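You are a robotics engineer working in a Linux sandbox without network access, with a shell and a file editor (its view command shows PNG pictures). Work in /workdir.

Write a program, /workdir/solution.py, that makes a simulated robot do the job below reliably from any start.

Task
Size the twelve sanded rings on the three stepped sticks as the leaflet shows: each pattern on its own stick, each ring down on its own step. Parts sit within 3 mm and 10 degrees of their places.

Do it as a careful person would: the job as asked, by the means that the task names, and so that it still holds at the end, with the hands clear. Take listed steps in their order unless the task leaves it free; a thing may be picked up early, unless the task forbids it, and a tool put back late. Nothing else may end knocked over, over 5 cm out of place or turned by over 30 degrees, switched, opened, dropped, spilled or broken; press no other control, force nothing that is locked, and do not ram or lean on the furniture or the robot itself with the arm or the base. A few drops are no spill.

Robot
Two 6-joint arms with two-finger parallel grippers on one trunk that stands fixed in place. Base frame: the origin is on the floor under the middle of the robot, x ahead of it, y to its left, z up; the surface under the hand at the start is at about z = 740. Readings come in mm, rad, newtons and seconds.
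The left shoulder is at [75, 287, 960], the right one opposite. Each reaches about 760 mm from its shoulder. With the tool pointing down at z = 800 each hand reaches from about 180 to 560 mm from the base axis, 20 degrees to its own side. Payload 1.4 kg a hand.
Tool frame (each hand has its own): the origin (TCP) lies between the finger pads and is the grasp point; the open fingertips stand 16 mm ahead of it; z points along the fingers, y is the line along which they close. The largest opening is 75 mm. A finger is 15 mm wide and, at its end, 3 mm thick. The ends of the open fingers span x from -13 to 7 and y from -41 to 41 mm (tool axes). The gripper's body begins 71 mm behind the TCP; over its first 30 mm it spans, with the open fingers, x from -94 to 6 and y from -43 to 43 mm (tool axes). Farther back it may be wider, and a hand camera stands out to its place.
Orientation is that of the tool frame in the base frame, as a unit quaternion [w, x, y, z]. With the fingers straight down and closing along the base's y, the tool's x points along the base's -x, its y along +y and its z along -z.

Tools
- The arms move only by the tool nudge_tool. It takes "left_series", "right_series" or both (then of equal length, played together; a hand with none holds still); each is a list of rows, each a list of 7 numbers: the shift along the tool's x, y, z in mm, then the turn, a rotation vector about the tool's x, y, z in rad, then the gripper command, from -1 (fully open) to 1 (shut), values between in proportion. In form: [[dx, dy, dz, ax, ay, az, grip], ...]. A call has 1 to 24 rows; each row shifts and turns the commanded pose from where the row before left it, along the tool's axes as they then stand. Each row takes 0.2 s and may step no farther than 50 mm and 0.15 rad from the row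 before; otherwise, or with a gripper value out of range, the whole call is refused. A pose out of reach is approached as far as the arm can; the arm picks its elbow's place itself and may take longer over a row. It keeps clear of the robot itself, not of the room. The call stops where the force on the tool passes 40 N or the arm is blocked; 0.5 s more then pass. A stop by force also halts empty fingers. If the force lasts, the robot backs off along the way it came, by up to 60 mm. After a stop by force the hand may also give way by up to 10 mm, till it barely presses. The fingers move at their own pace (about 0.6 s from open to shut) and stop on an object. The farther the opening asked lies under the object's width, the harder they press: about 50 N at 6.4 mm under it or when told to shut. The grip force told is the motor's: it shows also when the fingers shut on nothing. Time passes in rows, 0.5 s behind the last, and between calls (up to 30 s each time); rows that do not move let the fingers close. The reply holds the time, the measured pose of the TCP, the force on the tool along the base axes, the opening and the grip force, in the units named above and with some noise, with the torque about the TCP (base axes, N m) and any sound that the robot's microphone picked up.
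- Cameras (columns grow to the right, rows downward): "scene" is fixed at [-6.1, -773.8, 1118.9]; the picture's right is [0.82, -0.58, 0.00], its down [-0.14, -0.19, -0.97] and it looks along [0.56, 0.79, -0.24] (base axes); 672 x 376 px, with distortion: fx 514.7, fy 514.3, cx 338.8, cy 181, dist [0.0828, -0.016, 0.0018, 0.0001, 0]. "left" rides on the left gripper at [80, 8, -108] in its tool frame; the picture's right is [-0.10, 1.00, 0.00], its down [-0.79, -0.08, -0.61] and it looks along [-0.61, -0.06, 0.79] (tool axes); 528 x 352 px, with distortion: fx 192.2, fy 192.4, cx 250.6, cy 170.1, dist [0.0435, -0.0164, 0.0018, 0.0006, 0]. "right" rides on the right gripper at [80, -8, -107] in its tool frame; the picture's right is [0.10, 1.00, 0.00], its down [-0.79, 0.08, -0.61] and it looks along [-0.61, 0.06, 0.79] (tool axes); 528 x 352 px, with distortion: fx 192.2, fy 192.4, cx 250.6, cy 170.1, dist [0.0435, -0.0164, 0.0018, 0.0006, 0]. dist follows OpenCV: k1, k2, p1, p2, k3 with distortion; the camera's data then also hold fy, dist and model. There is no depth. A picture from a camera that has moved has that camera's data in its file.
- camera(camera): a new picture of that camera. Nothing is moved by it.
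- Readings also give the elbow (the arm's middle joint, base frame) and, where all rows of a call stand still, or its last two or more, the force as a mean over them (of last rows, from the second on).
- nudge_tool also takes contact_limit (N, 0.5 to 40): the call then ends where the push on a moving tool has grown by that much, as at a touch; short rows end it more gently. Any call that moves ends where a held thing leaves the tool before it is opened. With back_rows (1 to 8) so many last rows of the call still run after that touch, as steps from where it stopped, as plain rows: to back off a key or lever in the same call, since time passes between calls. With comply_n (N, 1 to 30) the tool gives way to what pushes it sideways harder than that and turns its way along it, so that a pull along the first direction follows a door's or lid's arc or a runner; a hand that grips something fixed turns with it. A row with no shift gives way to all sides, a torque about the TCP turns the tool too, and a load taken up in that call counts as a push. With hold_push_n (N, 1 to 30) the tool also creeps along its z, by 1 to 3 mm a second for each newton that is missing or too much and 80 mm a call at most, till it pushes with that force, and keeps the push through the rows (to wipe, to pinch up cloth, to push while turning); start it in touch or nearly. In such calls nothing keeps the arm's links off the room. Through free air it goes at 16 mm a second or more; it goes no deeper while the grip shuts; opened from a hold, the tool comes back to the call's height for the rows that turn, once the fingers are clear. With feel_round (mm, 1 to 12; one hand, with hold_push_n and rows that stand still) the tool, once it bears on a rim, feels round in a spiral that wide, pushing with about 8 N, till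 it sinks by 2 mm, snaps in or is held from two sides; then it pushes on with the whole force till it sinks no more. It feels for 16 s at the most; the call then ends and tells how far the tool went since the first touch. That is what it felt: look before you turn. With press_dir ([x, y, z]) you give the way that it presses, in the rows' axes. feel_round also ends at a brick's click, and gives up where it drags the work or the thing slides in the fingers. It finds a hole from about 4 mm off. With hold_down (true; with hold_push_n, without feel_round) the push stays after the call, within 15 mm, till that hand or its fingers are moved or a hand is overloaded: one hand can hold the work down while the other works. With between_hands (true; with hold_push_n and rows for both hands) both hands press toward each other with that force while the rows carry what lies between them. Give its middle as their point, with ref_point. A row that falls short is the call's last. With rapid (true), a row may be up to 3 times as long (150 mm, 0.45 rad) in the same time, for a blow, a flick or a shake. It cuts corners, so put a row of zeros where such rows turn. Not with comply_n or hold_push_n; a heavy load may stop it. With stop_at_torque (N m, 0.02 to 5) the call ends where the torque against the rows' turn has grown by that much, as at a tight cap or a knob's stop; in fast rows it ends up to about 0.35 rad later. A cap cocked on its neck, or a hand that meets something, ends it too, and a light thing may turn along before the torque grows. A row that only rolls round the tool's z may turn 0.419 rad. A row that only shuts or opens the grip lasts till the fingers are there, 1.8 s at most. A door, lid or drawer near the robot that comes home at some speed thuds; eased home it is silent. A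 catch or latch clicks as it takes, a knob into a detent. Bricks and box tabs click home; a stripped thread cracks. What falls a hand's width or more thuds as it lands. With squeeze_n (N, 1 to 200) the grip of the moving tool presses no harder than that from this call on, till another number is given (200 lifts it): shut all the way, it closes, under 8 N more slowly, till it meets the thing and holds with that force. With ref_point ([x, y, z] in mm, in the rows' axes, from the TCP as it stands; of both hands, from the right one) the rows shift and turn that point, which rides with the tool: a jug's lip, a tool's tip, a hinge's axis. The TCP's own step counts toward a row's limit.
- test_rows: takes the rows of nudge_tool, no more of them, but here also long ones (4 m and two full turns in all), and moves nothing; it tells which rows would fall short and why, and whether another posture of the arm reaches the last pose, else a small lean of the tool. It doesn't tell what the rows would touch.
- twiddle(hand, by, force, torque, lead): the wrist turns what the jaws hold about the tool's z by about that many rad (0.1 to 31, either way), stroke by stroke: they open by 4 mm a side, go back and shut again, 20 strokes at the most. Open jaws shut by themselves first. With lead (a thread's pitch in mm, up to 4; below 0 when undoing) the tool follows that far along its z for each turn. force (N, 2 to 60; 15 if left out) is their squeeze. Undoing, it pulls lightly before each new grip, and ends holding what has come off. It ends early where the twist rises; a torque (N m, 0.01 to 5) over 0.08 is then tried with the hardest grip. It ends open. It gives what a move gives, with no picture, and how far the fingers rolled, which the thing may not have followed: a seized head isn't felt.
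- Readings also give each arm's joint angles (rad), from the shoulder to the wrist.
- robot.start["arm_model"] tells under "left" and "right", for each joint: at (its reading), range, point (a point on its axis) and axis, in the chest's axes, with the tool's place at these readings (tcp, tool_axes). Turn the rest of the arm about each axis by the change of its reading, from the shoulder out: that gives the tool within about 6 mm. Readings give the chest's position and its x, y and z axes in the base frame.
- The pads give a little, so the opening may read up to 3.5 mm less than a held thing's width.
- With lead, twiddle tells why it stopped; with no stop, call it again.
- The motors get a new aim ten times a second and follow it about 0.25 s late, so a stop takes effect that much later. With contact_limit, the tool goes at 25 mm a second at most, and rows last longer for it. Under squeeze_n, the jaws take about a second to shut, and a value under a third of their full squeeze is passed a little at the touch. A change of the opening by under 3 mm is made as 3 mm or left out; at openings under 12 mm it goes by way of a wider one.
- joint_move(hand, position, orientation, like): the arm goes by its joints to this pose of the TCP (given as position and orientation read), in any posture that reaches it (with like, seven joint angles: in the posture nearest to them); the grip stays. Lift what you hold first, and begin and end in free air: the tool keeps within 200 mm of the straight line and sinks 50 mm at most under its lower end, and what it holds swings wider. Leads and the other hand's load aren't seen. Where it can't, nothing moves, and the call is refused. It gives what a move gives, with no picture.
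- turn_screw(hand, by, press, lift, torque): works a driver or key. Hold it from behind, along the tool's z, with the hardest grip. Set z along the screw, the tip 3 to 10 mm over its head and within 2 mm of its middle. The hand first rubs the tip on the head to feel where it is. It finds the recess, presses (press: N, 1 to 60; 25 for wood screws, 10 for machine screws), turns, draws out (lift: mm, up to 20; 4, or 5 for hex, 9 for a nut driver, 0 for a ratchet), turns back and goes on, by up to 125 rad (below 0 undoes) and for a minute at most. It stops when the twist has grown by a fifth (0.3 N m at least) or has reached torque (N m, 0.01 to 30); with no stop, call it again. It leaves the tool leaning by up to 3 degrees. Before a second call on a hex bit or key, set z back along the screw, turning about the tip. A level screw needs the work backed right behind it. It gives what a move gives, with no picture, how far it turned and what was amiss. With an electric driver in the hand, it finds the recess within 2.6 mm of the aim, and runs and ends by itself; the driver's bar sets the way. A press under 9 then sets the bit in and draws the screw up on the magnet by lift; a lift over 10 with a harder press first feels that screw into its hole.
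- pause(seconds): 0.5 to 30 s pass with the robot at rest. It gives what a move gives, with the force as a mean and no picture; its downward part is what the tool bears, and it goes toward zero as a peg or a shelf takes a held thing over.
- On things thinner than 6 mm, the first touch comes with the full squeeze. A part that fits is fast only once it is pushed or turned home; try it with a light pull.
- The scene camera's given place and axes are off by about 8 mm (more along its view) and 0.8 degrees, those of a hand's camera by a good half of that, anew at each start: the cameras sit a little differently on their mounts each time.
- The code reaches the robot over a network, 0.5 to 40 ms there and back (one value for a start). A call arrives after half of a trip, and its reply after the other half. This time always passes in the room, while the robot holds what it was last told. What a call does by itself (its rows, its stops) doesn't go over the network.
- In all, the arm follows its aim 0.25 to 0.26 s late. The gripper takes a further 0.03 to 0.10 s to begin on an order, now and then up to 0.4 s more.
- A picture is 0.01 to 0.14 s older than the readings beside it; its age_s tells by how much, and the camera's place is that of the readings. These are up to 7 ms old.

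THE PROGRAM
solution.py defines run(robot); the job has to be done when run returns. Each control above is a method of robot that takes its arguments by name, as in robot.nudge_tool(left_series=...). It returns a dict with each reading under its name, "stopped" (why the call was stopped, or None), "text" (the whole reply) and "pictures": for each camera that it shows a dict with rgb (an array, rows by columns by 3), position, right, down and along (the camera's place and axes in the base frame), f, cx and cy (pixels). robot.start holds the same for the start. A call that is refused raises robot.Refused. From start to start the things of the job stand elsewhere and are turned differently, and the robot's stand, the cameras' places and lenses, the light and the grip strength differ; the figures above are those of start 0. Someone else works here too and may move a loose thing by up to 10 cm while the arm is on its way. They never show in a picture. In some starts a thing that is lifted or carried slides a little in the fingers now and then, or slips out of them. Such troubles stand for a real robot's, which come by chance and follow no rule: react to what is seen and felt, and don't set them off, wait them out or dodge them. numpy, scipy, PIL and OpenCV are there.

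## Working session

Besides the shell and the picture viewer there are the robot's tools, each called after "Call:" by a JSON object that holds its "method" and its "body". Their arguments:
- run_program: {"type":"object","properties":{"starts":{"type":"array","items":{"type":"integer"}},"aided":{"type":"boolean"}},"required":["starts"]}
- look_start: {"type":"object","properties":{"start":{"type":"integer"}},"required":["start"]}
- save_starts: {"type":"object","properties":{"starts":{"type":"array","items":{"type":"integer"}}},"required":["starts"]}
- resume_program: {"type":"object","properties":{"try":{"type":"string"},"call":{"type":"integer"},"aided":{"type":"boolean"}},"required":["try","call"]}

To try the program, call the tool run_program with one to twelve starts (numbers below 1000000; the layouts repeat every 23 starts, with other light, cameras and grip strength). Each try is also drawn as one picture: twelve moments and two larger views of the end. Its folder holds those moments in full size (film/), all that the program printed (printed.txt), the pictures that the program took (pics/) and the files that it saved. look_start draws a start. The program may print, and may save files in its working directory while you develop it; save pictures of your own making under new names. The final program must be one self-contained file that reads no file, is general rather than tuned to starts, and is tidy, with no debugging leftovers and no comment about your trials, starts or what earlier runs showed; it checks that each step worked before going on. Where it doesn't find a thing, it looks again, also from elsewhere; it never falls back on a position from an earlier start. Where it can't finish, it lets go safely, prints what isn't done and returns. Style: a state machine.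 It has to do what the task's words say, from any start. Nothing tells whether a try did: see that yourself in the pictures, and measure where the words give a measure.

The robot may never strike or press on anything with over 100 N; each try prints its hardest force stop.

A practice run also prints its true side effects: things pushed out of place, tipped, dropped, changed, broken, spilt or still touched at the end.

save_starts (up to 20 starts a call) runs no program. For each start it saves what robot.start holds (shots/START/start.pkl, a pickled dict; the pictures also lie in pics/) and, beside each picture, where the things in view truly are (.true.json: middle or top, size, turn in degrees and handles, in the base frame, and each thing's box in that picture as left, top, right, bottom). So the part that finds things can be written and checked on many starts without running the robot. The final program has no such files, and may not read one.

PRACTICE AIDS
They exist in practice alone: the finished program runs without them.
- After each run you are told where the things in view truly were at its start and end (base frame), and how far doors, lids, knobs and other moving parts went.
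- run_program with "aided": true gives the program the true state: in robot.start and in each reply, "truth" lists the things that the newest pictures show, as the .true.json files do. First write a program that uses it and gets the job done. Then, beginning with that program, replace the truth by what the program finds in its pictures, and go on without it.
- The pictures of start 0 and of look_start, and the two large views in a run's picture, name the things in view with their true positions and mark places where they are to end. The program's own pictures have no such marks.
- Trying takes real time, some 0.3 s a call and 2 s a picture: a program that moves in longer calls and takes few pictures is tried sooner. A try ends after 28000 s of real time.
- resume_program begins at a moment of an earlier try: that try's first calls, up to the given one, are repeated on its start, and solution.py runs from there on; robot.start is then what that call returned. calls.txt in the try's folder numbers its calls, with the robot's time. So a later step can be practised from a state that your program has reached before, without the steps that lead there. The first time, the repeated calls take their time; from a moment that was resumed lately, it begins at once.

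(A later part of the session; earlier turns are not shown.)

```bash
cd /workdir; cat src/a_core.py src/b_rings.py
```

```text
from collections import namedtuple
from functools import cache
from itertools import product

import cv2
import numpy as np
from scipy.linalg import block_diag
from scipy.optimize import linear_sum_assignment
from scipy.spatial.transform import Rotation

# Lengths are in mm and angles in rad. Heights count from the bench top; the stand's frame has
# its origin under the middle stick, x away from the robot and y to the left.
BENCH = 740.0
UP = np.array([0.0, 0.0, 1.0])
STAND = (-53, 37, -135, 135)
STAND_TOP = 26.0
PATTERNS = ("stone", "beaded", "plain")
STICK_Y = (-85.0, 0.0, 85.0)
HEIGHTS = (10.9, 12.4, 9.5)
SIZES = ("largest", "large", "medium", "small")
SEATS = (34.0, 51.0, 68.0, 85.0)
DIAMETERS = (25.0, 23.0, 21.0, 19.0)
STEP = 17.0
TIP = 132.0
WALL = 1.2
LEAFLET_LEAN = 0.523

# Outline of a finger as its camera sees it: tool x, distance outside the pad, tool z.
FINGER = np.array([[-50.4, 2.4, -34.9], [-16.7, 0.1, 2.1], [-4.8, 0.3, 16.4], [5.4, 0.25, 16.0],
                   [6.2, 2.6, 16.0], [6.4, 7.4, -11.7], [6.6, 23.1, -49.4]])


# ------------------------------------------------------------------------------------ geometry

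def unit(v):
    return np.asarray(v, float) / np.linalg.norm(v)


def wrap(angle):
    return (angle + np.pi) % (2 * np.pi) - np.pi


def turn(vector):
    return cv2.Rodrigues(np.asarray(vector, float))[0]


def turn_of(R):
    return Rotation.from_matrix(R).as_rotvec()


def radial(angle):
    return np.stack([np.cos(angle), np.sin(angle), 0 * angle], -1)


def bearing(v):
    return np.arctan2(v[..., 1], v[..., 0])


def tool_at(pose):
    """The tool's place and axes for a pose (x, y, z, heading, tilt).

    The fingers lean forward by the tilt and close level, round a ring that stands at (x, y, z).
    """
    heading, tilt = pose[3:]
    ahead = 16 * np.sin(tilt) - min(0.5 + 9 * tilt, 6.2) * np.cos(tilt)
    below = 16 * np.cos(tilt) + 6.2 * np.sin(tilt) + 1.5
    return (pose[:3] + below * UP - ahead * radial(heading),
            turn(heading * UP) @ turn([0, -tilt, 0]) @ np.diag([-1.0, 1.0, -1.0]))


def raised(pose, z):
    return np.r_[pose[:2], z, pose[3:]]


def between(start, end, stride):
    """Poses from start to end that lie at most stride mm apart."""
    length = max(np.linalg.norm((end - start)[:3]), 300 * np.linalg.norm((end - start)[3:]))
    return np.linspace(start, end, int(length / stride) + 2)


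def placed(points, place):
    """Points of a thing that stands on the bench at (x, y, yaw), in the base frame."""
    return np.asarray(points, float) @ turn(place[2] * UP).T + [place[0], place[1], 0]


def within(points, place):
    """The reverse of placed."""
    return (np.asarray(points, float) - [place[0], place[1], 0]) @ turn(place[2] * UP)


class Chain:
    """The six moving joints of an arm."""

    JOINTS = [0, 1, 3, 4, 5, 6]

    def __init__(self, start, side):
        model, chest = start["arm_model"][side], np.array(start["chest axes"])
        self.zero, self.limits, points, axes = (
            np.array(model[key], float)[self.JOINTS] for key in ("at", "range", "point", "axis"))
        origin = start["chest position"] - BENCH * UP
        self.points = points @ chest + origin
        self.axes = np.array([unit(axis @ chest) for axis in axes])
        self.tcp = np.array(model["tcp"]) @ chest + origin
        self.R = Rotation.from_matrix((np.array(model["tool_axes"]) @ chest).T).as_matrix()

    def forward(self, q):
        """The tool's place and axes, and how each joint shifts and turns it."""
        R, shift, points, axes = np.eye(3), np.zeros(3), [], []
        for point, axis, angle in zip(self.points, self.axes, q - self.zero):
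            points.append(R @ point + shift)
            axes.append(R @ axis)
            R = R @ turn(axis * angle)
            shift = points[-1] - R @ point
        p = R @ self.tcp + shift
        return p, R @ self.R, np.hstack([np.cross(axes, p - np.array(points)), axes]).T


# ------------------------------------------------------------------------------------ pictures

def sample(image, uv, how=cv2.INTER_LINEAR):
    """The image's values at an array of (column, row) pairs."""
    count = uv.size // 2
    grid = np.zeros((count // 1024 + 1, 1024, 2), np.float32)
    grid.reshape(-1, 2)[:count] = uv.reshape(-1, 2)
    values = cv2.remap(image, grid, None, how)
    return values.reshape((-1,) + image.shape[2:])[:count].reshape(uv.shape[:-1] + image.shape[2:])


class Shot:
    """A hand camera's picture, undistorted and doubled in size, with the camera's pose p, R."""

    def __init__(self, picture):
        rows, columns = picture["rgb"].shape[:2]
        lens = np.array([[picture["f"], 0, picture["cx"]], [0, picture["fy"], picture["cy"]], [0, 0, 1]])
        self.f, self.middle = 2 * picture["f"], 2 * lens[:2, 2]
        ideal = np.array([[self.f, 0, self.middle[0]], [0, self.f, self.middle[1]], [0, 0, 1]])
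        u, v = cv2.initUndistortRectifyMap(lens, np.array(picture["dist"], float), None, ideal,
                                           (2 * columns, 2 * rows), cv2.CV_32FC1)
        self.rgb = cv2.remap(picture["rgb"], u, v, cv2.INTER_CUBIC, borderMode=cv2.BORDER_REPLICATE)
        self.gray = cv2.cvtColor(self.rgb, cv2.COLOR_RGB2GRAY).astype(np.float32) + 15
        self.clear = ((u > 1) & (u < columns - 2) & (v > 1) & (v < rows - 2)).astype(np.uint8)
        self.p = picture["position"] - BENCH * UP
        axes = np.array([picture["right"], picture["down"], picture["along"]]).T
        self.R = Rotation.from_matrix(axes).as_matrix()

    def project(self, points):
        seen = (points - self.p) @ self.R
        return np.where(seen[..., 2:] > 5, self.f * seen[..., :2] / np.maximum(seen[..., 2:], 5) + self.middle, -1e4)

    def shows(self, uv):
        return sample(self.clear, uv, cv2.INTER_NEAREST) > 0

    def tints(self, points):
        """How much greener and how much bluer than red these points look."""
        colours = np.log(sample(self.rgb, self.project(points)) + 15.0)
        return colours[:, 1:] - colours[:, :1]

    def slope(self, points, across):
        """Pixels that each point moves along its picture direction, per mm along the base axes."""
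        seen = (points - self.p) @ self.R
        depth = np.maximum(seen[:, 2:], 5)
        return self.f / depth * np.hstack([across, -(across * seen[:, :2]).sum(1, keepdims=True) / depth]) @ self.R.T

    def normals(self, points, along, bright):
        """Where edge points appear, and the picture direction across each toward its bright side."""
        uv = self.project(points)
        across = (self.project(points + 0.2 * along) - uv)[:, ::-1] * [1, -1]
        across *= np.sign(((self.project(points + 0.2 * bright) - uv) * across).sum(1, keepdims=True))
        return uv, across / (np.linalg.norm(across, axis=1, keepdims=True) + 1e-9)

    def edges(self, points, along, bright, reach):
        """Which edge points are found within reach pixels, their normals and how far off they are."""
        uv, across = self.normals(points, along, bright)
        steps = np.arange(-reach - 3, reach + 4.0)
        probes = (uv[:, None, None] + steps[:, None, None] * across[:, None, None]
                  + np.array([[-2], [0], [2]]) * (across[:, ::-1] * [1, -1])[:, None, None])
        level, clear = sample(self.gray, probes).mean(2), self.shows(probes).all(2)
        rise = (level[:, 4:] + level[:, 3:-1] - level[:, 1:-3] - level[:, :-4]) / 2
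        before, at, after = rise[:, :-2], rise[:, 1:-1], rise[:, 2:]
        contrast = at / (level[:, 3:-3] + 1)
        peak = (at > before) & (at >= after) & (contrast > 0.12) & clear[:, 6:] & clear[:, :-6]
        merit = peak * np.tanh(contrast / 0.5) * np.exp(-0.5 * (steps[3:-3] / reach) ** 2)
        found = np.flatnonzero(peak.any(1) & clear[:, reach + 3])
        best = found, merit[found].argmax(1)
        fraction = 0.5 * (before[best] - after[best]) / (before[best] - 2 * at[best] + after[best])
        return found, across[found], best[1] - reach + fraction

    def hide(self, points):
        """Masks the convex hull of these points."""
        hull = cv2.convexHull(self.project(points).round().astype(np.int32))
        cv2.fillConvexPoly(self.clear, hull, 0)
        cv2.polylines(self.clear, [hull], True, 0, 6)


# ---------------------------------------------------------------------------------- localising

def outline(corners, counts, trim, face=UP, inside=1):
    """Points on a polygon's sides as (place, direction, bright side); inside is -1 if it is dark."""
    corners, marks = np.array(corners, float), []
    for a, b, count in zip(corners, np.roll(corners, -1, 0), counts):
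        along, length = unit(b - a), np.linalg.norm(b - a)
        bright = np.cross(face, along)
        bright *= inside * np.sign(bright @ (corners.mean(0) - a))
        spots = np.linspace(trim, length - trim, count) if count > 1 else [length / 2]
        marks += [(a + spot * along, along, bright) for spot in spots]
    return np.array(marks)


def rectangle(x0, x1, y0, y1, z=0.0):
    return np.array([[x0, y0, z], [x1, y0, z], [x1, y1, z], [x0, y1, z]], float)


def stand_marks():
    """The edges of the paper strip and of the three labels."""
    labels = [outline(rectangle(-48.6, -31.4, y - 32.3, y + 32.3, STAND_TOP), (3, 7, 3, 7), 4)
              for y in STICK_Y]
    return np.vstack([outline(rectangle(-207.9, -72.4, -230.2, 230.2, 0.4), (8, 24, 8, 24), 28)] + labels)


def leaflet_marks():
    """The edges of the leaflet and of the stands that are printed on it."""
    sheet = np.array([[0, -1, 0], [np.sin(LEAFLET_LEAN), 0, np.cos(LEAFLET_LEAN)]])
    face = np.cross(*sheet)
    large = np.array([[-78.6, 80.4], [42.9, 62.4], [44.2, 51.3], [28.7, 33.9], [-93.2, 51.9], [-94.5, 62.6]])
    small = np.array([[-86.5, 198.7], [-5.0, 186.6], [-5.1, 179.2], [-14.1, 167.3], [-95.7, 179.4], [-96.3, 186.5]])
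    panels = ([-100.9, 12.5], [0, 0], [100.9, 0], [201.8, 0], [-100.9, -132.3])
    return np.vstack([outline(rectangle(-210.5, 210.5, 3.2, 306.4)[:, :2] @ sheet, (12,) * 4, 8, face),
                      outline(rectangle(57.5, 194.7, 46.5, 92.6)[:, :2] @ sheet, (8, 4) * 2, 5, face, -1),
                      outline(large @ sheet, (8, 1, 2) * 2, 4, face, -1)]
                     + [outline((small + at) @ sheet, (4, 1, 1) * 2, 4, face, -1) for at in panels])


class Locator:
    """Kalman filter for the places of the stand and the leaflet and for the errors of each arm.

    An arm's errors are an offset, a gain and a play at each joint, a shift and a turn of its
    base, and a shift and a turn of its tool.
    """

    ERRORS = np.r_[np.array([8, 6, 4, 45, 28, 38, 1, 3, 3, 4, 9, 3, 2.5, 1, 0.5, 0.5, 1.5, 1]) / 1000,
                   4, 5, 3, 0.004, 0.013, 0.002, 1.5, 1.5, 1.5, 0.007, 0.007, 0.004]
    POSTURE = np.array([0.4, 0.5, 1.6, 0.4, 1.57, 0.0])
    SIDES = {"left": slice(6, 36), "right": slice(36, 66)}

    def __init__(self):
        self.marks = [stand_marks(), leaflet_marks()]
        self.random = np.random.default_rng(0)
        self.forget()

    def forget(self):
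        """Starts afresh, with the stand's frame in the middle of the area to be searched."""
        self.known = []
        self.state = np.r_[650.0, np.zeros(65)]
        self.spread = np.diag(np.r_[25, 25, 0.08, 10, 10, 0.05, self.ERRORS, self.ERRORS] ** 2)

    @property
    def stand(self):
        return self.state[0:3]

    @property
    def leaflet(self):
        return self.state[3:6]

    def true_joints(self, arm, q, slack):
        offset, gain, play = self.state[self.SIDES[arm.side]][:18].reshape(3, 6)
        return q + offset + gain * (q - self.POSTURE) + play * slack

    def tool(self, arm, q, slack):
        """Where the tool truly is at these joint readings, as Chain.forward tells it."""
        errors = self.state[self.SIDES[arm.side]]
        p, R, motion = arm.chain.forward(self.true_joints(arm, q, slack))
        lean, base = turn(errors[21:24]), arm.chain.points[0]
        p = base + lean @ (p + R @ errors[24:27] - base) + errors[18:21] - arm.home_motion @ errors[:6]
        return p, lean @ R @ turn(errors[27:]), motion

    def expect(self, arm, shot, doubt):
        """Sets the shot's pose from the readings.

        Returns how that pose and the two places depend on the state, and their covariance.
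        """
        p, R, motion = self.tool(arm, arm.q, arm.slack)
        shot.p, shot.R = p + R @ arm.mount[0], R @ arm.mount[1]

        def lever(v):
            return np.block([[np.eye(3), np.cross(np.eye(3), v).T], [np.zeros((3, 3)), np.eye(3)]])

        to_camera, link = lever(shot.p - p), np.zeros((12, 66))
        link[6:, :6] = np.eye(6)
        link[:6, self.SIDES[arm.side]] = to_camera @ np.hstack([
            motion - np.vstack([arm.home_motion, np.zeros((3, 6))]), motion * (arm.q - self.POSTURE),
            motion * arm.slack, lever(p - arm.chain.points[0]), block_diag(R, R)])
        jitter = doubt * np.hstack([to_camera @ motion * 0.0012, np.diag([0.3] * 3 + [0.001] * 3)])
        return link, link @ self.spread @ link.T + block_diag(jitter @ jitter.T, np.zeros((6, 6)))

    def search(self, thing, shots, middle, span, step):
        """Tries a grid of places in the stand's frame for a thing and keeps the best."""
        shifts = np.stack(np.meshgrid(*[np.arange(-s, s + 1, step) for s in span], [0]), -1).reshape(-1, 1, 3)
        images = [cv2.GaussianBlur(np.log(shot.gray), (0, 0), 2.5) for shot in shots]
        best = (-1, None)
        for yaw in np.arange(-0.28, 0.3, 0.04):
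            points, _, bright = self.marks[thing].transpose(1, 0, 2)
            sides = [placed(points + side * step * bright, (*middle, yaw)) + shifts for side in (1, -1)]
            merit = np.mean([self.contrast(shot, image, *map(shot.project, sides)).mean(1)
                             for shot, image in zip(shots, images)], 0)
            if merit.max() > best[0]:
                spot = placed(np.r_[middle, 0] + shifts[merit.argmax(), 0], self.stand)
                best = merit.max(), np.r_[spot[:2], self.stand[2] + yaw]
        self.state[3 * thing:3 * thing + 3] = best[1]
        self.known.append(thing)

    @staticmethod
    def contrast(shot, image, bright, dark):
        return np.tanh((sample(image, bright) - sample(image, dark)) / 0.6) * (shot.shows(bright) & shot.shows(dark))

    def locate(self, arm, shot):
        """Fits the shot's pose to the known outlines and learns from it; False if they don't fit."""
        for things, doubt in ((self.known, 1), (self.known, 3), ([0], 1), (self.known, 8)) if self.known else ():
            link, prior = self.expect(arm, shot, doubt)
            change, posterior, matched, visible = self.fit(shot, things, prior)
            if matched >= max(20, 0.45 * visible) and change @ np.linalg.solve(prior, change) < 40:
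                gain = self.spread @ link.T @ np.linalg.inv(prior)
                self.state += gain @ change
                self.spread -= gain @ (prior - posterior) @ gain.T
                self.spread = (self.spread + self.spread.T) / 2
                return True
        self.expect(arm, shot, 1)
        return False

    def fit(self, shot, things, prior):
        """The change of the pose and the places that best explains the picture's edges."""
        p, R, stiffness = shot.p, shot.R, np.linalg.inv(prior)

        def model(change):
            shot.p, shot.R = p + change[:3], turn(change[3:6]) @ R
            parts = []
            for thing in things:
                place = (self.state[:6] + change[6:])[3 * thing:3 * thing + 3]
                marks = self.marks[thing] @ turn(place[2] * UP).T
                moves = np.zeros((len(marks), 3, 12))
                moves[:, :2, 6 + 3 * thing:8 + 3 * thing] = np.eye(2)
                moves[:, :, 8 + 3 * thing] = np.cross(UP, marks[:, 0])
                points = marks[:, 0] + [place[0], place[1], 0]
                moves[:, :, :3] = -np.eye(3)
                moves[:, :, 3:6] = np.cross((points - shot.p)[:, None], np.eye(3)).transpose(0, 2, 1)
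                parts.append((points, marks[:, 1], marks[:, 2], moves))
            return [np.concatenate(column) for column in zip(*parts)]

        def flow(points, moves, across):
            return np.einsum("ki,kij->kj", shot.slope(points, across), moves)

        # While the outlines may be many pixels off, narrow them down by drawing guesses.
        change, cloud = np.zeros(12), 2 * prior
        for _ in range(14):
            points, along, bright, moves = model(change)
            uv, across = shot.normals(points, along, bright)
            near = (np.abs(uv - shot.middle) < 1.3 * shot.middle).all(1)
            points, moves, uv, across = points[near], moves[near], uv[near], across[near]
            drift = flow(points, moves, across)
            blur = np.sqrt(np.percentile((drift @ cloud * drift).sum(1), 80)) if near.any() else 0
            if blur < 3:
                break
            gap = np.clip(0.6 * blur, 3, 12)
            guesses = self.random.multivariate_normal(np.zeros(12), cloud, 600, method="cholesky")
            moved = uv + np.stack([guesses @ flow(points, moves, 0 * uv + axis).T for axis in np.eye(2)], -1)
            image = cv2.GaussianBlur(np.log(shot.gray), (0, 0), gap / 2)
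            merit = self.contrast(shot, image, moved + gap * across, moved - gap * across).sum(1)
            merit -= 0.5 * ((change + guesses) @ stiffness * (change + guesses)).sum(1)
            elite = guesses[np.argsort(-merit)[:40]]
            change, cloud = change + elite.mean(0), 0.8 * np.cov(elite.T) + 0.2 * cloud

        for reach in (9, 6, 4, 4):
            points, along, bright, moves = model(change)
            found, across, off = shot.edges(points, along, bright, reach)
            drift, step = flow(points[found], moves[found], across), np.zeros(12)
            for scale in (reach, reach / 2, reach / 3):
                weighted = drift.T / (1 + ((off - drift @ step) / scale) ** 2) ** 2
                information = stiffness + weighted @ drift
                step = np.linalg.solve(information, weighted @ off - stiffness @ change)
            change = change + step
        visible = shot.shows(shot.project(model(change)[0])).sum()
        return change, np.linalg.inv(information), (np.abs(off - drift @ step) < 1.2).sum(), visible
from a_core import *


# --------------------------------------------------------------------------------------- rings

RIM = 11.0
AROUND = np.arange(72) * np.pi / 36
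AREA = (-430, 160, -460, 460)


def covered(shot, points):
    """Whether the stand or a stick is between the camera and each point."""
    boxes = [((STAND[0], STAND[2], 0), (STAND[1], STAND[3], STAND_TOP))]
    boxes += [((-11, y - 11, 0), (11, y + 11, TIP)) for y in STICK_Y]
    parts = (np.array(boxes)[:, :, None] - shot.p) / (points - shot.p + 1e-9)
    enter, leave = parts.min(1).max(-1), parts.max(1).min(-1)
    return ((enter < leave) & (enter < 1) & (leave > 0)).any(0)


def ridge(inner, outer):
    """How much a point looks like a rim, given how much brighter it is than both its sides."""
    return np.tanh((0.8 * np.minimum(inner, 1.5 * outer) + 0.2 * inner) / 0.1)


def likely_rims(shot, image, height, area):
    """Rough middles and radii of bright level circles at this height."""
    xs, ys = (np.arange(max(low, at - 320), min(high, at + 320))
              for at, low, high in zip(shot.p, area[::2], area[1::2]))
    if min(len(xs), len(ys)) < 30:
        return []
    grid = np.stack(np.meshgrid(xs, ys, [height], indexing="ij"), -1)[:, :, 0]
    uv = shot.project(grid).astype(np.float32)
    seen = shot.shows(uv) & (np.linalg.norm(grid - shot.p, axis=-1) < 380)
    level, (by_x, by_y) = sample(image, uv), np.gradient(uv, axis=(0, 1))
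    radii = np.array([8.9, 9.9, 10.9, 11.9])
    merit = np.zeros((len(radii),) + seen.shape, np.float32)
    for c, s, _ in radial(np.arange(12) * np.pi / 12).tolist():
        across = (c * by_y - s * by_x)[..., ::-1] * np.float32([1, -1])
        across *= 4 / (np.hypot(across[..., :1], across[..., 1:]) + 1e-6)
        below, above = level - sample(image, uv + across), level - sample(image, uv - across)
        for way, votes in ((1, ridge(below, above) * seen), (-1, ridge(above, below) * seen)):
            for layer, radius in zip(merit, radii):
                layer += np.roll(votes, (-round(way * radius * c), -round(way * radius * s)), (0, 1)) / 24
    best = merit.max(0)
    peaks = np.argwhere((best > 0.2) & (best == cv2.dilate(best, np.ones((15, 15)))))
    return [(grid[i, j], radii[merit[:, i, j].argmax()]) for i, j in peaks]


def find_stone(shot, foot, radius, angles):
    """The direction of the stone on a ring's wall, and how much bluer than the rest each side is."""
    points = foot + (radius + 3) * radial(angles) + HEIGHTS[0] / 2 * UP
    blue = np.mean([shot.tints(points + shift * UP)[:, 0] for shift in (-1, 0, 1)], 0)
    blue -= np.median(shot.tints(foot + (radius - WALL / 2) * radial(angles) + HEIGHTS[0] * UP)[:, 0])
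    return bearing(np.maximum(blue - 0.5 * blue.max(), 0) @ radial(angles)), blue


def sharpness(shot, point):
    """Pixels per mm on a level surface at this point, along the line of sight."""
    return shot.f * (shot.p[2] - point[2]) / np.sum((shot.p - point) ** 2)


class Sighting:
    """A ring's rim fitted to one picture, and what that picture tells about the ring's pattern."""

    def __init__(self, shot, image, middle, radius):
        self.eye, self.middle, self.radius, self.located = shot.p, np.array(middle, float), radius, shot.located
        spokes, steps = radial(AROUND), np.arange(-8, 8.1, 0.5)
        for scale in (2.0, 1.5, 1.0, 1.0):
            points = self.middle + self.radius * spokes
            uv, across = shot.normals(points, np.cross(UP, spokes), spokes)
            clear = shot.shows(uv) & ~covered(shot, points)
            level = sample(image, uv[:, None] + steps[:, None] * across[:, None])
            crest = 2 * level[:, 8:-8] - level[:, 2:-14] - level[:, 14:-2]
            weight = np.maximum(crest - 0.5 * crest.max(1, keepdims=True), 0) ** 2 + 1e-9
            off = weight @ steps[8:-8] / weight.sum(1)
            slope = shot.slope(points, across)
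            drift = np.c_[slope[:, :2], (slope * spokes).sum(1)]
            weighted = drift.T * clear * np.tanh(np.maximum(crest.max(1), 0) / 0.15) / (1 + (off / scale) ** 2)
            step = np.linalg.solve(weighted @ drift + np.eye(3), weighted @ off)
            self.middle[:2] += step[:2]
            self.radius += step[2]
        self.shown, self.sharpness = clear.mean(), sharpness(shot, self.middle)
        self.merit = (ridge(level[:, 16] - level[:, 8], level[:, 16] - level[:, 24]) * clear).sum() / max(clear.sum(), 54)
        self.silver = np.median(shot.tints(points)[:, 1]) > -0.6 and 8 < self.radius < 12.8
        self.beads, self.beads_weight = self.find_beads(shot, image)
        self.stone, self.stone_strength, self.bare = self.look_round(shot)

    def for_height(self, height):
        """The rim's middle and radius if the ring is this high."""
        scale = 1 + (RIM - height) / (self.eye[2] - self.middle[2])
        return self.eye + scale * (self.middle - self.eye), scale * self.radius

    def find_beads(self, shot, image):
        """How much brighter the near wall is at the beads than at the dark bands beside them."""
        middle, radius = self.for_height(HEIGHTS[1])
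        sight = shot.p - middle
        spokes = radial(bearing(sight) + np.linspace(-1, 1, 25))
        points = (middle + (radius + WALL / 2) * spokes - np.array([4.0, 6.4, 8.7])[:, None, None] * UP).reshape(-1, 3)
        uv = shot.project(points)
        upper, beads, lower = sample(image, uv).reshape(3, -1).mean(1)
        clear = (shot.shows(uv) & ~covered(shot, points)).all()
        return beads - max(upper, lower), clear * np.clip(shot.f * np.hypot(*sight[:2]) / (sight @ sight) - 1, 0, 1)

    def look_round(self, shot):
        """The direction and strength of the bluest spot on the wall, and the sides plainly without one."""
        middle, radius = self.for_height(HEIGHTS[0])
        stone, blue = find_stone(shot, middle - HEIGHTS[0] * UP, radius + WALL / 2, AROUND)
        points, sight = middle + (radius + 3.5) * radial(AROUND) - HEIGHTS[0] / 2 * UP, shot.p - middle
        facing = radial(AROUND) @ sight > 0.1 * np.linalg.norm(sight)
        bare = facing & shot.shows(shot.project(points)) & ~covered(shot, points) & (blue < 0.08)
        return stone, blue.max(), bare & (np.linalg.norm(sight) < 290)


class Ring:
    """A loose ring and the evidence for its pattern and size."""

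    def __init__(self, sighting):
        self.sightings, self.widths, self.earlier = [], [], np.zeros((3, 4))
        self.stone, self.stone_strength, self.bare = None, 0, np.zeros(len(AROUND), bool)
        self.pattern, self.spot, self.shunned = 0, None, []
        self.add(sighting)

    def add(self, sighting):
        self.sightings.append(sighting)
        self.bare |= sighting.bare
        self.radius = sighting.radius + WALL / 2
        self.place()
        if sighting.stone_strength > max(0.16, 0.7 * self.stone_strength):
            self.stone, self.stone_strength = sighting.stone, sighting.stone_strength

    def place(self):
        """Takes the ring's foot from the latest sighting."""
        height = HEIGHTS[self.pattern]
        self.spot = self.sightings[-1].for_height(height)[0] - height * UP

    def carried(self, spot, swing):
        """Notes that the ring was set down at a spot, turned by swing."""
        self.earlier, self.sightings, self.shunned = self.looks(), [], []
        self.spot, self.stone_strength = spot, 0
        self.stone = None if self.stone is None else wrap(self.stone + swing)
        self.bare = np.roll(self.bare, round(swing / AROUND[1]))

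    def facing(self):
        """Where the stone points, or else the middle of the sides not yet seen."""
        return bearing(~self.bare @ radial(AROUND)) if self.stone is None else self.stone

    def looks(self):
        """How badly the rim and the wall fit each pattern and size."""
        costs, seen = self.earlier.copy(), self.sightings
        if not seen:
            return costs
        weights = np.array([s.sharpness ** 2 * (1 if s.located else 0.1) for s in seen])
        for pattern, height in enumerate(HEIGHTS):
            middles, radii = map(np.array, zip(*(s.for_height(height) for s in seen)))
            scatter = ((middles - weights @ middles / weights.sum()) ** 2).sum(1) * weights
            miss = weights @ radii / weights.sum() - (np.array(DIAMETERS) - WALL) / 2
            costs[pattern] += 2 * np.log1p(scatter / 0.6).sum() + np.minimum((miss / 0.25) ** 2, 20)
        costs[1] += np.clip(sum(s.beads_weight * (0.05 - s.beads) / 0.02 for s in seen), -10, 10)
        return np.minimum(costs - costs.min(), 20)

    def costs(self):
        """How badly all the evidence fits each pattern and size."""
        costs = self.looks()
        if self.stone is None:
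            costs[0] += -np.log(1.03 - self.bare.mean()) + 10 * (self.bare.mean() > 0.93)
        else:
            costs[1:] += 25
        for width in self.widths:
            over = width - np.array(DIAMETERS)
            costs[1:] += 30 * (np.abs(over) > 1)
            costs[0] += np.where(np.abs(over) <= 1, 0, np.where((over > 0) & (over < 5), 3, 30))
        return costs - costs.min()


class Bench:
    """The loose rings, kept up to date from each picture."""

    def __init__(self):
        self.rings = []

    def observe(self, shot, on_stand=False):
        """Takes in a picture; returns the known rings that it shows in their places."""
        image = cv2.GaussianBlur(np.log(shot.gray), (0, 0), 0.8)
        rims = [(ring.spot + RIM * UP, ring.radius - WALL / 2) for ring in self.rings]
        rims += likely_rims(shot, image, RIM, AREA)
        rims += likely_rims(shot, image, STAND_TOP + RIM, STAND) if on_stand else []
        found = [Sighting(shot, image, *rim) for rim in rims
                 if sharpness(shot, rim[0]) > 0.7 and shot.shows(shot.project(rim[0][None]))[0]]
        found = sorted((s for s in found if s.silver and s.merit > 0.35 and s.shown > 0.7), key=lambda s: -s.merit)
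        found = [s for i, s in enumerate(found) if all(np.linalg.norm(s.middle - t.middle) > 18 for t in found[:i])]
        seen = []
        for sighting in found:
            ring = next((ring for ring in self.rings if np.linalg.norm(sighting.middle - ring.spot - RIM * UP) < 10), None)
            if ring is not None:
                ring.add(sighting)
                seen.append(ring)
            elif sighting.merit > 0.55:
                self.rings.append(Ring(sighting))
        return seen

    def forget(self, ring):
        self.rings = [other for other in self.rings if other is not ring]

    def assign(self, slots):
        """Shares the rings out among the open (pattern, size) slots; gives {slot: (ring, cost)}."""
        if not self.rings:
            return {}
        costs = np.array([[table[slot] for slot in slots] for table in (ring.costs() for ring in self.rings)])
        doubt = [8 * max(0.8 - max((s.merit for s in ring.sightings), default=1), 0) for ring in self.rings]
        shares = {}
        for row, column in zip(*linear_sum_assignment(costs + np.array(doubt)[:, None])):
            ring = self.rings[row]
            ring.pattern, shares[slots[column]] = slots[column][0], (ring, costs[row, column])
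            if ring.sightings:
                ring.place()
        return shares
```

```bash
cd /workdir; cat src/c_arm.py src/d_plan.py
```

```text
from a_core import *


# ---------------------------------------------------------------------------------------- arms

class Blocked(Exception):
    """A move could not be made or finished."""


class Arm:
    """One arm, moved and read in the stand's frame; its errors and its friction are made up for."""

    FRICTION = np.array([2.5, 17, 7, 8, 4, 4]) / 1000
    STRAIGHT_ELBOW = 0.58
    SQUEEZE = 12
    BEARING = 12

    def __init__(self, robot, side, locator):
        self.robot, self.side, self.locator = robot, side, locator
        self.sign = 1 if side == "left" else -1
        self.chain = Chain(robot.start, side)
        self.read(robot.start)
        self.aim, self.slack, self.grip = self.q, np.zeros(6), -1.0
        self.friction = np.array([-self.FRICTION, self.FRICTION])
        self.stuck, self.adrift = np.zeros(6), False
        p, R, motion = self.chain.forward(self.q)
        self.home_motion = motion[:3]
        shot = Shot(robot.start["pictures"][side])
        self.mount = (shot.p - p) @ R, R.T @ shot.R

    def read(self, reply):
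        self.q = np.array(reply[self.side + "_joint angles"], float)[Chain.JOINTS]
        self.opening = float(reply[self.side + "_opening"])
        self.push = np.linalg.norm(reply[self.side + "_ft_force"])

    def forward(self, q):
        p, R, motion = self.locator.tool(self, q, self.slack)
        back = turn(-self.locator.stand[2] * UP)
        return within(p, self.locator.stand), back @ R, np.vstack([back @ motion[:3], back @ motion[3:]])

    def pose(self):
        """The pose (x, y, z, heading, tilt) that the hand has got to."""
        p, R, _ = self.forward(self.q)
        heading = wrap(bearing(R[:, 1]) - np.pi / 2)
        pose = np.array([0, 0, 0, heading, np.arcsin(R[:, 2] @ radial(heading))])
        return np.r_[p - tool_at(pose)[0], pose[3:]]

    def outward(self, p):
        """The heading from the shoulder to a point."""
        return bearing(p[:3] - within(self.chain.points[0], self.locator.stand))

    def nearest(self, forward, q, p, R):
        """The joint readings near q that bring the tool closest to p and R, and the miss that is left."""
        low, high = self.chain.limits.T + [[0.08], [-0.08]]
        low[2] = self.STRAIGHT_ELBOW
        for _ in range(25):
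            at, axes, motion = forward(q)
            miss, motion = np.r_[p - at, 200 * turn_of(R @ axes.T)], motion * np.repeat([[1], [200]], 3, 0)
            for _ in range(2):
                step = motion.T @ np.linalg.solve(motion @ motion.T + 30 * np.eye(6), miss)
                motion[:, ((q <= low) & (step < 0)) | ((q >= high) & (step > 0))] = 0
            if np.abs(step).max() < 1e-4:
                break
            q = np.clip(q + step * min(1, 0.5 / np.abs(step).max()), low, high)
        return q, np.linalg.norm(miss)

    def solve(self, pose):
        """The joint readings for a pose, or None unless both they and the true joints are in range."""
        q = np.r_[-self.sign * self.outward(pose), Locator.POSTURE[1:]]
        q, miss = self.nearest(self.forward, q, *tool_at(pose))
        if miss < 0.5 and q[2] < 1:
            miss = self.nearest(self.chain.forward, q, *self.locator.tool(self, q, self.slack)[:2])[1]
        return q if miss < 0.5 else None

    def move(self, *poses, opening=None, stride=30, rest=1):
        """Moves straight from pose to pose, stride mm a row, as nearly as the joints allow."""
        path = [self.q]
        for start, end in zip((self.pose(),) + poses, poses):
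            for pose in between(start, end, stride)[1:]:
                q, miss = self.nearest(self.forward, path[-1], *tool_at(pose))
                path.append(q)
        if miss > 20:
            raise Blocked("a pose is out of reach")
        self.follow(path[1:], opening, rest)

    def settle(self, pose, tolerance=1.5, tries=5):
        """Mends a small miss, sparing the joints that would have to reverse; returns what is left."""
        (p, R), scale = tool_at(pose), np.repeat([1, 100], 3)
        for _ in range(tries):
            _, axes, motion = self.forward(self.q)
            if np.linalg.norm((self.pose() - pose)[:3]) < tolerance or self.push > self.BEARING:
                break
            reach = pose[:3] - p
            motion[:3] += np.cross(motion[3:].T, reach).T
            motion, miss = motion * scale[:, None], np.r_[(pose - self.pose())[:3], turn_of(R @ axes.T)] * scale
            way, cost = self.aim - self.q - self.friction.mean(0), np.full(6, 60.0)
            for _ in range(3):
                step = np.linalg.solve(motion.T @ motion + np.diag(cost ** 2), motion.T @ miss)
                cost = np.where(step * way < 0, 60 + 3.5e6 * self.FRICTION ** 2, cost)
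            self.follow([self.q + step], rest=2)
        return (self.pose() - pose)[:3]

    def fingers(self, opening):
        """Eases off any push, then opens or shuts the fingers; returns the opening they come to."""
        self.run([self.q + np.clip(self.aim - self.q, *self.lead_range())], opening, rest=4 if opening else 7)
        return self.opening

    def lead_range(self):
        """How far each joint's aim may lie below and above its reading without moving it."""
        return self.friction.mean(0) + np.outer([-0.4, 0.4], self.friction[1] - self.friction[0])

    def follow(self, path, opening=None, rest=1):
        """Runs through the joint readings, aiming ahead of each by the joints' friction."""
        before, slack, aims = self.q, self.slack, []
        q, lead, extra, (low, high) = before, self.aim - before, self.stuck, self.lead_range()
        for target in path:
            lead = np.clip(lead + 600 * self.FRICTION * (target - q),
                           np.minimum(lead + np.minimum(extra, 0), low), np.maximum(lead + np.maximum(extra, 0), high))
            aims.append(target + np.clip(lead, -self.FRICTION - 0.025, self.FRICTION + 0.025))
            q, extra, slack = target, 0, np.clip(slack + (target - q) / 0.003, -1, 1)
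        self.run(aims, opening, rest)
        asked, moved, self.slack = q - before, self.q - before, slack
        self.stuck = 0.3 * self.FRICTION * np.sign(asked) * (np.abs(asked) > 0.001) * (moved * asked < 0.3 * asked ** 2)
        if np.abs(asked).max() < 0.04 * (len(path) + rest):
            slid = np.array([[-1], [1]]) * moved * (moved * slack > 0) > 0.006
            self.friction += 0.15 * slid * np.clip(self.aim - self.q - self.friction, -0.01, 0.01)

    def run(self, aims, opening, rest):
        """Commands the joints through these aims, then holds still for rest rows."""
        if opening is not None:
            self.grip = float(np.clip(1 - opening / 37.5, -1, 1))
        poses, rows = [self.chain.forward(aim) for aim in [self.aim] + aims], []
        for (p0, R0, _), (p1, R1, _) in zip(poses, poses[1:]):
            swing = turn_of(R0.T @ R1)
            parts = int(max(np.linalg.norm(p1 - p0) / 49, np.linalg.norm(swing) / 0.148)) + 1
            rows += [[*((p1 - p0) @ R0 @ turn(swing * k / parts) / parts), *(swing / parts)] for k in range(parts)]
        rows = [[float(x) for x in row] + [self.grip] for row in rows + [[0] * 6] * rest]
        for first in range(0, len(rows), 24):
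            reply = self.robot.nudge_tool(**{self.side + "_series": rows[first:first + 24]}, squeeze_n=self.SQUEEZE)
            self.read(reply)
            if reply["stopped"] or "out of reach" in reply["text"]:
                self.aim, self.adrift = self.q, "commanded pose is now the measured one" not in reply["text"]
                raise Blocked("the arm was stopped" if reply["stopped"] else "the arm fell short")
        self.aim = aims[-1]

    def anchor(self):
        """Makes the commanded pose known again after a move that fell short."""
        if self.adrift:
            p, R, _ = self.chain.forward(self.q)
            x, y, z, w = Rotation.from_matrix(R).as_quat().tolist()
            self.aim, self.adrift = self.q, False
            self.read(self.robot.joint_move(hand=self.side, position=(p + BENCH * UP).tolist(), orientation=[w, x, y, z],
                                            like=np.insert(self.q, 2, 0).tolist()))

    def picture(self):
        return Shot(self.robot.camera(camera=self.side)["pictures"][self.side])

    def look(self):
        """A new picture with its true pose, and with the gripper masked out."""
        shot = self.picture()
        shot.p, shot.R = self.mount
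        outward, mirror = np.array([0, self.opening / 2, 0]), np.array([1, self.sign, 1])
        finger = np.vstack([FINGER, [[6.5, 25, -50], [6.5, 25.5, -66], [6.5, 0, -84], [-75, 2, -70]]]) + outward
        shot.hide(finger)
        shot.hide(finger * [1, -1, 1])
        shot.hide((np.array([[6.5, y, z] for y in (-35.5, 24) for z in (-64, -74)]) + outward) * mirror)
        shot.hide(np.array([[6.5, y, z] for y in (-35, 41) for z in (-73, -110)]) * mirror)
        shot.located = self.locator.locate(self, shot)
        shot.p, shot.R = within(shot.p, self.locator.stand), turn(-self.locator.stand[2] * UP) @ shot.R
        return shot

    def calibrate(self, views):
        """Finds the camera's true seat on the hand from pictures of the fingers at known openings."""
        spans = [(0.35, 0.95, 6), (0.08, 0.92, 6), (0.2, 0.8, 4), (0.5, 0.5, 1), (0.12, 0.9, 6), (0.08, 0.9, 8)]
        brights = [(0, -1, 0)] * 3 + [(0.6, 0, 0.8)] + [(0, 1, 0)] * 2
        marks = np.array([(a + part * (b - a), unit(b - a), bright)
                          for a, b, span, bright in zip(FINGER, FINGER[1:], spans, brights)
                          for part in np.linspace(*span)])
        (p, R), change = self.mount, np.zeros(6)
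        stiffness = np.diag(1 / np.array([2.5, 3.5, 8, 0.005, 0.005, 0.005]) ** 2)
        for reach in (24, 16, 10, 6, 4, 4):
            information, pull, misses = stiffness.copy(), -stiffness @ change, []
            for shot, opening in views:
                shot.p, shot.R = p + R @ change[:3], R @ turn(change[3:])
                finger = marks + [[0, opening / 2, 0], [0, 0, 0], [0, 0, 0]]
                points, along, bright = np.vstack([finger, finger * [1, -1, 1]]).transpose(1, 0, 2)
                found, across, off = shot.edges(points, along, bright, reach)
                slope = shot.slope(points[found], across)
                drift = -np.hstack([slope @ R, np.cross(points[found] - shot.p, slope) @ R])
                weighted = drift.T / (0.25 + reach ** 2 / 360 + off ** 2 / 4)
                information, pull = information + weighted @ drift, pull + weighted @ off
                misses += list(np.abs(off))
            change += np.linalg.solve(information, pull)
        if np.sum(np.array(misses) < 1) < 1.2 * len(marks) * len(views):
            return False
        self.mount = p + R @ change[:3], R @ turn(change[3:])
        return True
from b_rings import *
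from c_arm import *


# ------------------------------------------------------------------------------------ planning

DEG = np.pi / 180
ABOVE = TIP + 12
Plan = namedtuple("Plan", "arm ring pick drop opening")


@cache
def hand_points(opening):
    """Points on the fingers, the gripper's body and its camera, in the tool's axes."""
    finger = [(x, opening / 2 + part * np.interp(-z, (-16, 12, 50), (3, 7.5, 23)), z)
              for z in range(16, -71, -7) for x in np.linspace(0.89 * z - 19, 6.3, (42 - z) // 8) for part in (0, 1)]
    body = list(product(range(-94, 7, 20), (14, 43), range(-71, -200, -20)))
    camera = [(88, 8, -118) + 19 * unit(v) for v in product((-1, 0, 1), repeat=3) if any(v)]
    half = np.array(finger + body + camera)
    return np.vstack([half, half * [1, -1, 1]])


def backed(pose, distance, rise=0):
    return np.r_[pose[:3] - distance * radial(pose[3]) + rise * UP, pose[3:]]


def eye_of(arm, pose):
    p, R = tool_at(pose)
    return p + R @ arm.mount[0]


def aiming(arm, pick):
    """The pose over a ring from which the camera sees it well."""
    return backed(pick, 0, max(32, 105 + pick[2] - eye_of(arm, pick)[2]))


class Planner:
    """Finds poses and routes that the arms can reach and that touch nothing."""

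    def __init__(self, locator, bench, arms):
        self.locator, self.bench, self.arms = locator, bench, arms
        self.entries = cache(self.entries)

    def from_base(self, x, y, z, heading=0, tilt=10 * DEG):
        return np.r_[within([x, y, z], self.locator.stand), heading - self.locator.stand[2], tilt]

    def clear(self, pose, opening, margin, ring=None, stick=None):
        """Whether the hand keeps the margin from everything but the given ring or stick.

        Beside the work area, where other things may stand, it has to stay high.
        """
        p, R = tool_at(pose)
        points = p + hand_points(round(opening)) @ R.T
        x, y, z = points.T
        z = np.clip(pose[2], z - margin, z)
        base = placed(points, self.locator.stand)
        behind, beside, _ = within(base, self.locator.leaflet).T
        posts = np.array([(0, at, 12, TIP) for at in STICK_Y if at != stick]
                         + [(*other.spot[:2], other.radius + 2, other.spot[2] + 13)
                            for other in self.bench.rings if other is not ring]).T[..., None]
        return not (np.any((np.hypot(x - posts[0], y - posts[1]) < posts[2] + margin) & (z < posts[3]))
                    or np.any((x > STAND[0] - margin) & (x < STAND[1] + margin)
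                              & (np.abs(y) < STAND[3] + margin) & (z < STAND_TOP))
                    or np.any((np.abs(beside) < 215 + margin) & (behind + margin > z * np.tan(LEAFLET_LEAN)))
                    or np.any((np.abs(y) > max(380, abs(pose[1]) + 40)) & (z < 75))
                    or np.abs(y).max() > 495 or base[:, 0].min() < 165)

    def reaches(self, arm, pose):
        """The joint readings for a pose that leaves some reach to spare and keeps off the other arm."""
        if placed(pose[:3], self.locator.stand)[1] * arm.sign < -190:
            return None
        return arm.solve(np.r_[pose[:3] + 4 * radial(arm.outward(pose)), pose[3:]])

    def workable(self, arm, pose, opening, margin, ring):
        return (self.clear(pose, opening, margin, ring)
                and all(self.reaches(arm, each) is not None for each in (pose, aiming(arm, pose))))

    def route(self, arm, goal, opening):
        """The lowest clear way from where the hand is: up, across and down."""
        start = arm.pose()
        detour = self.from_base(430, 200 * arm.sign, 160)
        for height, via in [(height, []) for height in (28, 50, 90, 160)] + [(160, [detour])]:
            way = [raised(start, max(start[2], height)), *via, raised(goal, max(goal[2], height))]
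            if all(self.clear(pose, opening, 10) for a, b in zip(way, way[1:]) for pose in between(a, b, 15)):
                break
        return way + [goal]

    def view(self, spot, swing):
        """An arm and a pose that look down on a spot, from a side that differs by swing; or None."""
        for tilt, arm in product(np.arange(5, 46, 10) * DEG, self.arms):
            if placed(spot, self.locator.stand)[1] * arm.sign > -40:
                pose = np.r_[0, 0, 0, arm.outward(spot) + swing, tilt]
                pose[:3] = spot - (90 + 110 * tilt) * radial(pose[3]) + 175 * UP - eye_of(arm, pose)
                if self.clear(pose, 75, 15) and self.reaches(arm, pose) is not None:
                    return arm, pose
        return None

    def entries(self, pattern):
        """The ways in which a hand can go down a stick, as (cost, arm, heading, tilt), best first."""
        found, foot = [], np.array([0, STICK_Y[pattern], SEATS[0]])
        for arm, swing, tilt in product(self.arms, range(-50, 51, 5), (40, 45, 50, 55)):
            pose = np.r_[foot, arm.outward(foot) + swing * DEG, tilt * DEG]
            if abs(pose[3]) < 45 * DEG and self.clear(pose, 40, 5, stick=foot[1]):
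                q = self.reaches(arm, raised(pose, ABOVE))
                if q is not None:
                    found.append((0.4 * abs(swing) + 1.5 * (tilt - 40) + 80 * max(1 - q[2], 0), arm, *pose[3:]))
        return sorted(found, key=lambda entry: entry[0])

    @staticmethod
    def strain(arm, pose):
        """How awkward a pose on the bench is for an arm."""
        return 0.4 * abs(pose[3] - arm.outward(pose)) / DEG + 5 * max(pose[4] / DEG - 45, 0)

    def threadings(self, ring, slot):
        """Ways to take a ring straight to its step, a stone toward the labels, as (cost, arm, pick, drop)."""
        pattern, size = slot
        if pattern == 0 and ring.stone is None:
            return
        for cost, arm, heading, tilt in self.entries(pattern):
            drop = np.array([0, STICK_Y[pattern], SEATS[size], heading, tilt])
            headings = ([heading + wrap(ring.stone - np.pi)] if pattern == 0
                        else arm.outward(ring.spot) + np.arange(-90, 91, 15) * DEG)
            for pick in (np.r_[ring.spot, h, tilt + lean * DEG] for h in headings for lean in (0, -5, 5)):
                if pick[4] < 51 * DEG and abs(pick[3] - arm.outward(pick)) < 100 * DEG:
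                    yield cost + self.strain(arm, pick) + 4 * abs(pick[4] - tilt) / DEG, arm, pick, drop

    def free_spots(self, ring):
        """Places between the arms with room for a ring, best first."""
        spots = np.array([self.from_base(x, y, 0)[:3] for x in range(360, 521, 20) for y in range(-140, 141, 20)])
        others = np.array([other.spot for other in self.bench.rings if other is not ring] + [np.zeros(3)])
        room = np.linalg.norm(spots[:, None] - others, axis=2).min(1)
        cost = np.linalg.norm(spots - self.from_base(420, 0, 0)[:3], axis=1) + 8 * np.maximum(65 - room, 0)
        best = []
        for spot in spots[np.argsort(cost)]:
            if all(np.linalg.norm(spot - other) > 50 for other in best):
                best.append(spot)
        return best[:3]

    def shifts(self, ring, slot):
        """Ways to set a ring down between the arms, a stone turned toward the robot, as (cost, arm, pick, drop)."""
        swings, stone = np.arange(-105, 106, 15) * DEG, ring.facing() if slot[0] == 0 else None
        _, taker, entry, _ = self.entries(slot[0])[0]
        for (rank, spot), arm in product(enumerate(self.free_spots(ring)), self.arms):
            ideal, ends = np.pi + taker.outward(spot) - entry, arm.outward(spot) + swings
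            for start in arm.outward(ring.spot) + swings:
                off = 0 if stone is None else abs(wrap(stone - start))
                pinched = 200 * (35 * DEG < off < 130 * DEG)
                for end, tilt in product(ends, np.array([20, 30, 40, 45, 50]) * DEG):
                    pick, drop = np.r_[ring.spot, start, tilt], np.r_[spot, end, tilt]
                    wrong = 0 if stone is None else max(abs(wrap(stone + end - start - ideal)) / DEG - 20, 0)
                    yield (self.strain(arm, pick) + self.strain(arm, drop) + 0.5 * abs(tilt / DEG - 30)
                           + wrong + pinched + 20 * rank), arm, pick, drop

    def plan(self, ring, slot, at_hand):
        """The best way to bring a ring on, or None; a pick that the hand is set for is preferred."""
        def ranked(ways):
            return sorted(ways, key=lambda way: way[0] - 40 * at_hand(*way[1:3]))

        @cache
        def workable(arm, pose, gap):
            return self.workable(arm, np.array(pose), DIAMETERS[slot[1]] + gap, gap / 2 - 1, ring)

        if not self.entries(slot[0]):
            return None
        threadings, shifts = cache(lambda: ranked(self.threadings(ring, slot))), cache(lambda: ranked(self.shifts(ring, slot)))
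        for gap, ways in product((15, 9), (threadings, shifts)):
            for _, arm, pick, drop in ways():
                if (all(abs(pick[3] - heading) > 20 * DEG for heading in ring.shunned)
                        and workable(arm, tuple(pick), gap) and (drop[2] > 0 or workable(arm, tuple(drop), gap))):
                    return Plan(arm, ring, pick, drop, DIAMETERS[slot[1]] + gap)
        return None

    def way_down(self, arm, ring):
        """A pose at which the arm can set down the ring that it holds, or None."""
        tilt = min(arm.pose()[4], 48 * DEG)
        drops = [np.r_[spot, arm.outward(spot) + swing * DEG, tilt]
                 for swing in (0, -30, 30, -60, 60) for spot in self.free_spots(ring)]
        return next((drop for drop in drops if self.workable(arm, drop, 40, 5, ring)), None)
```

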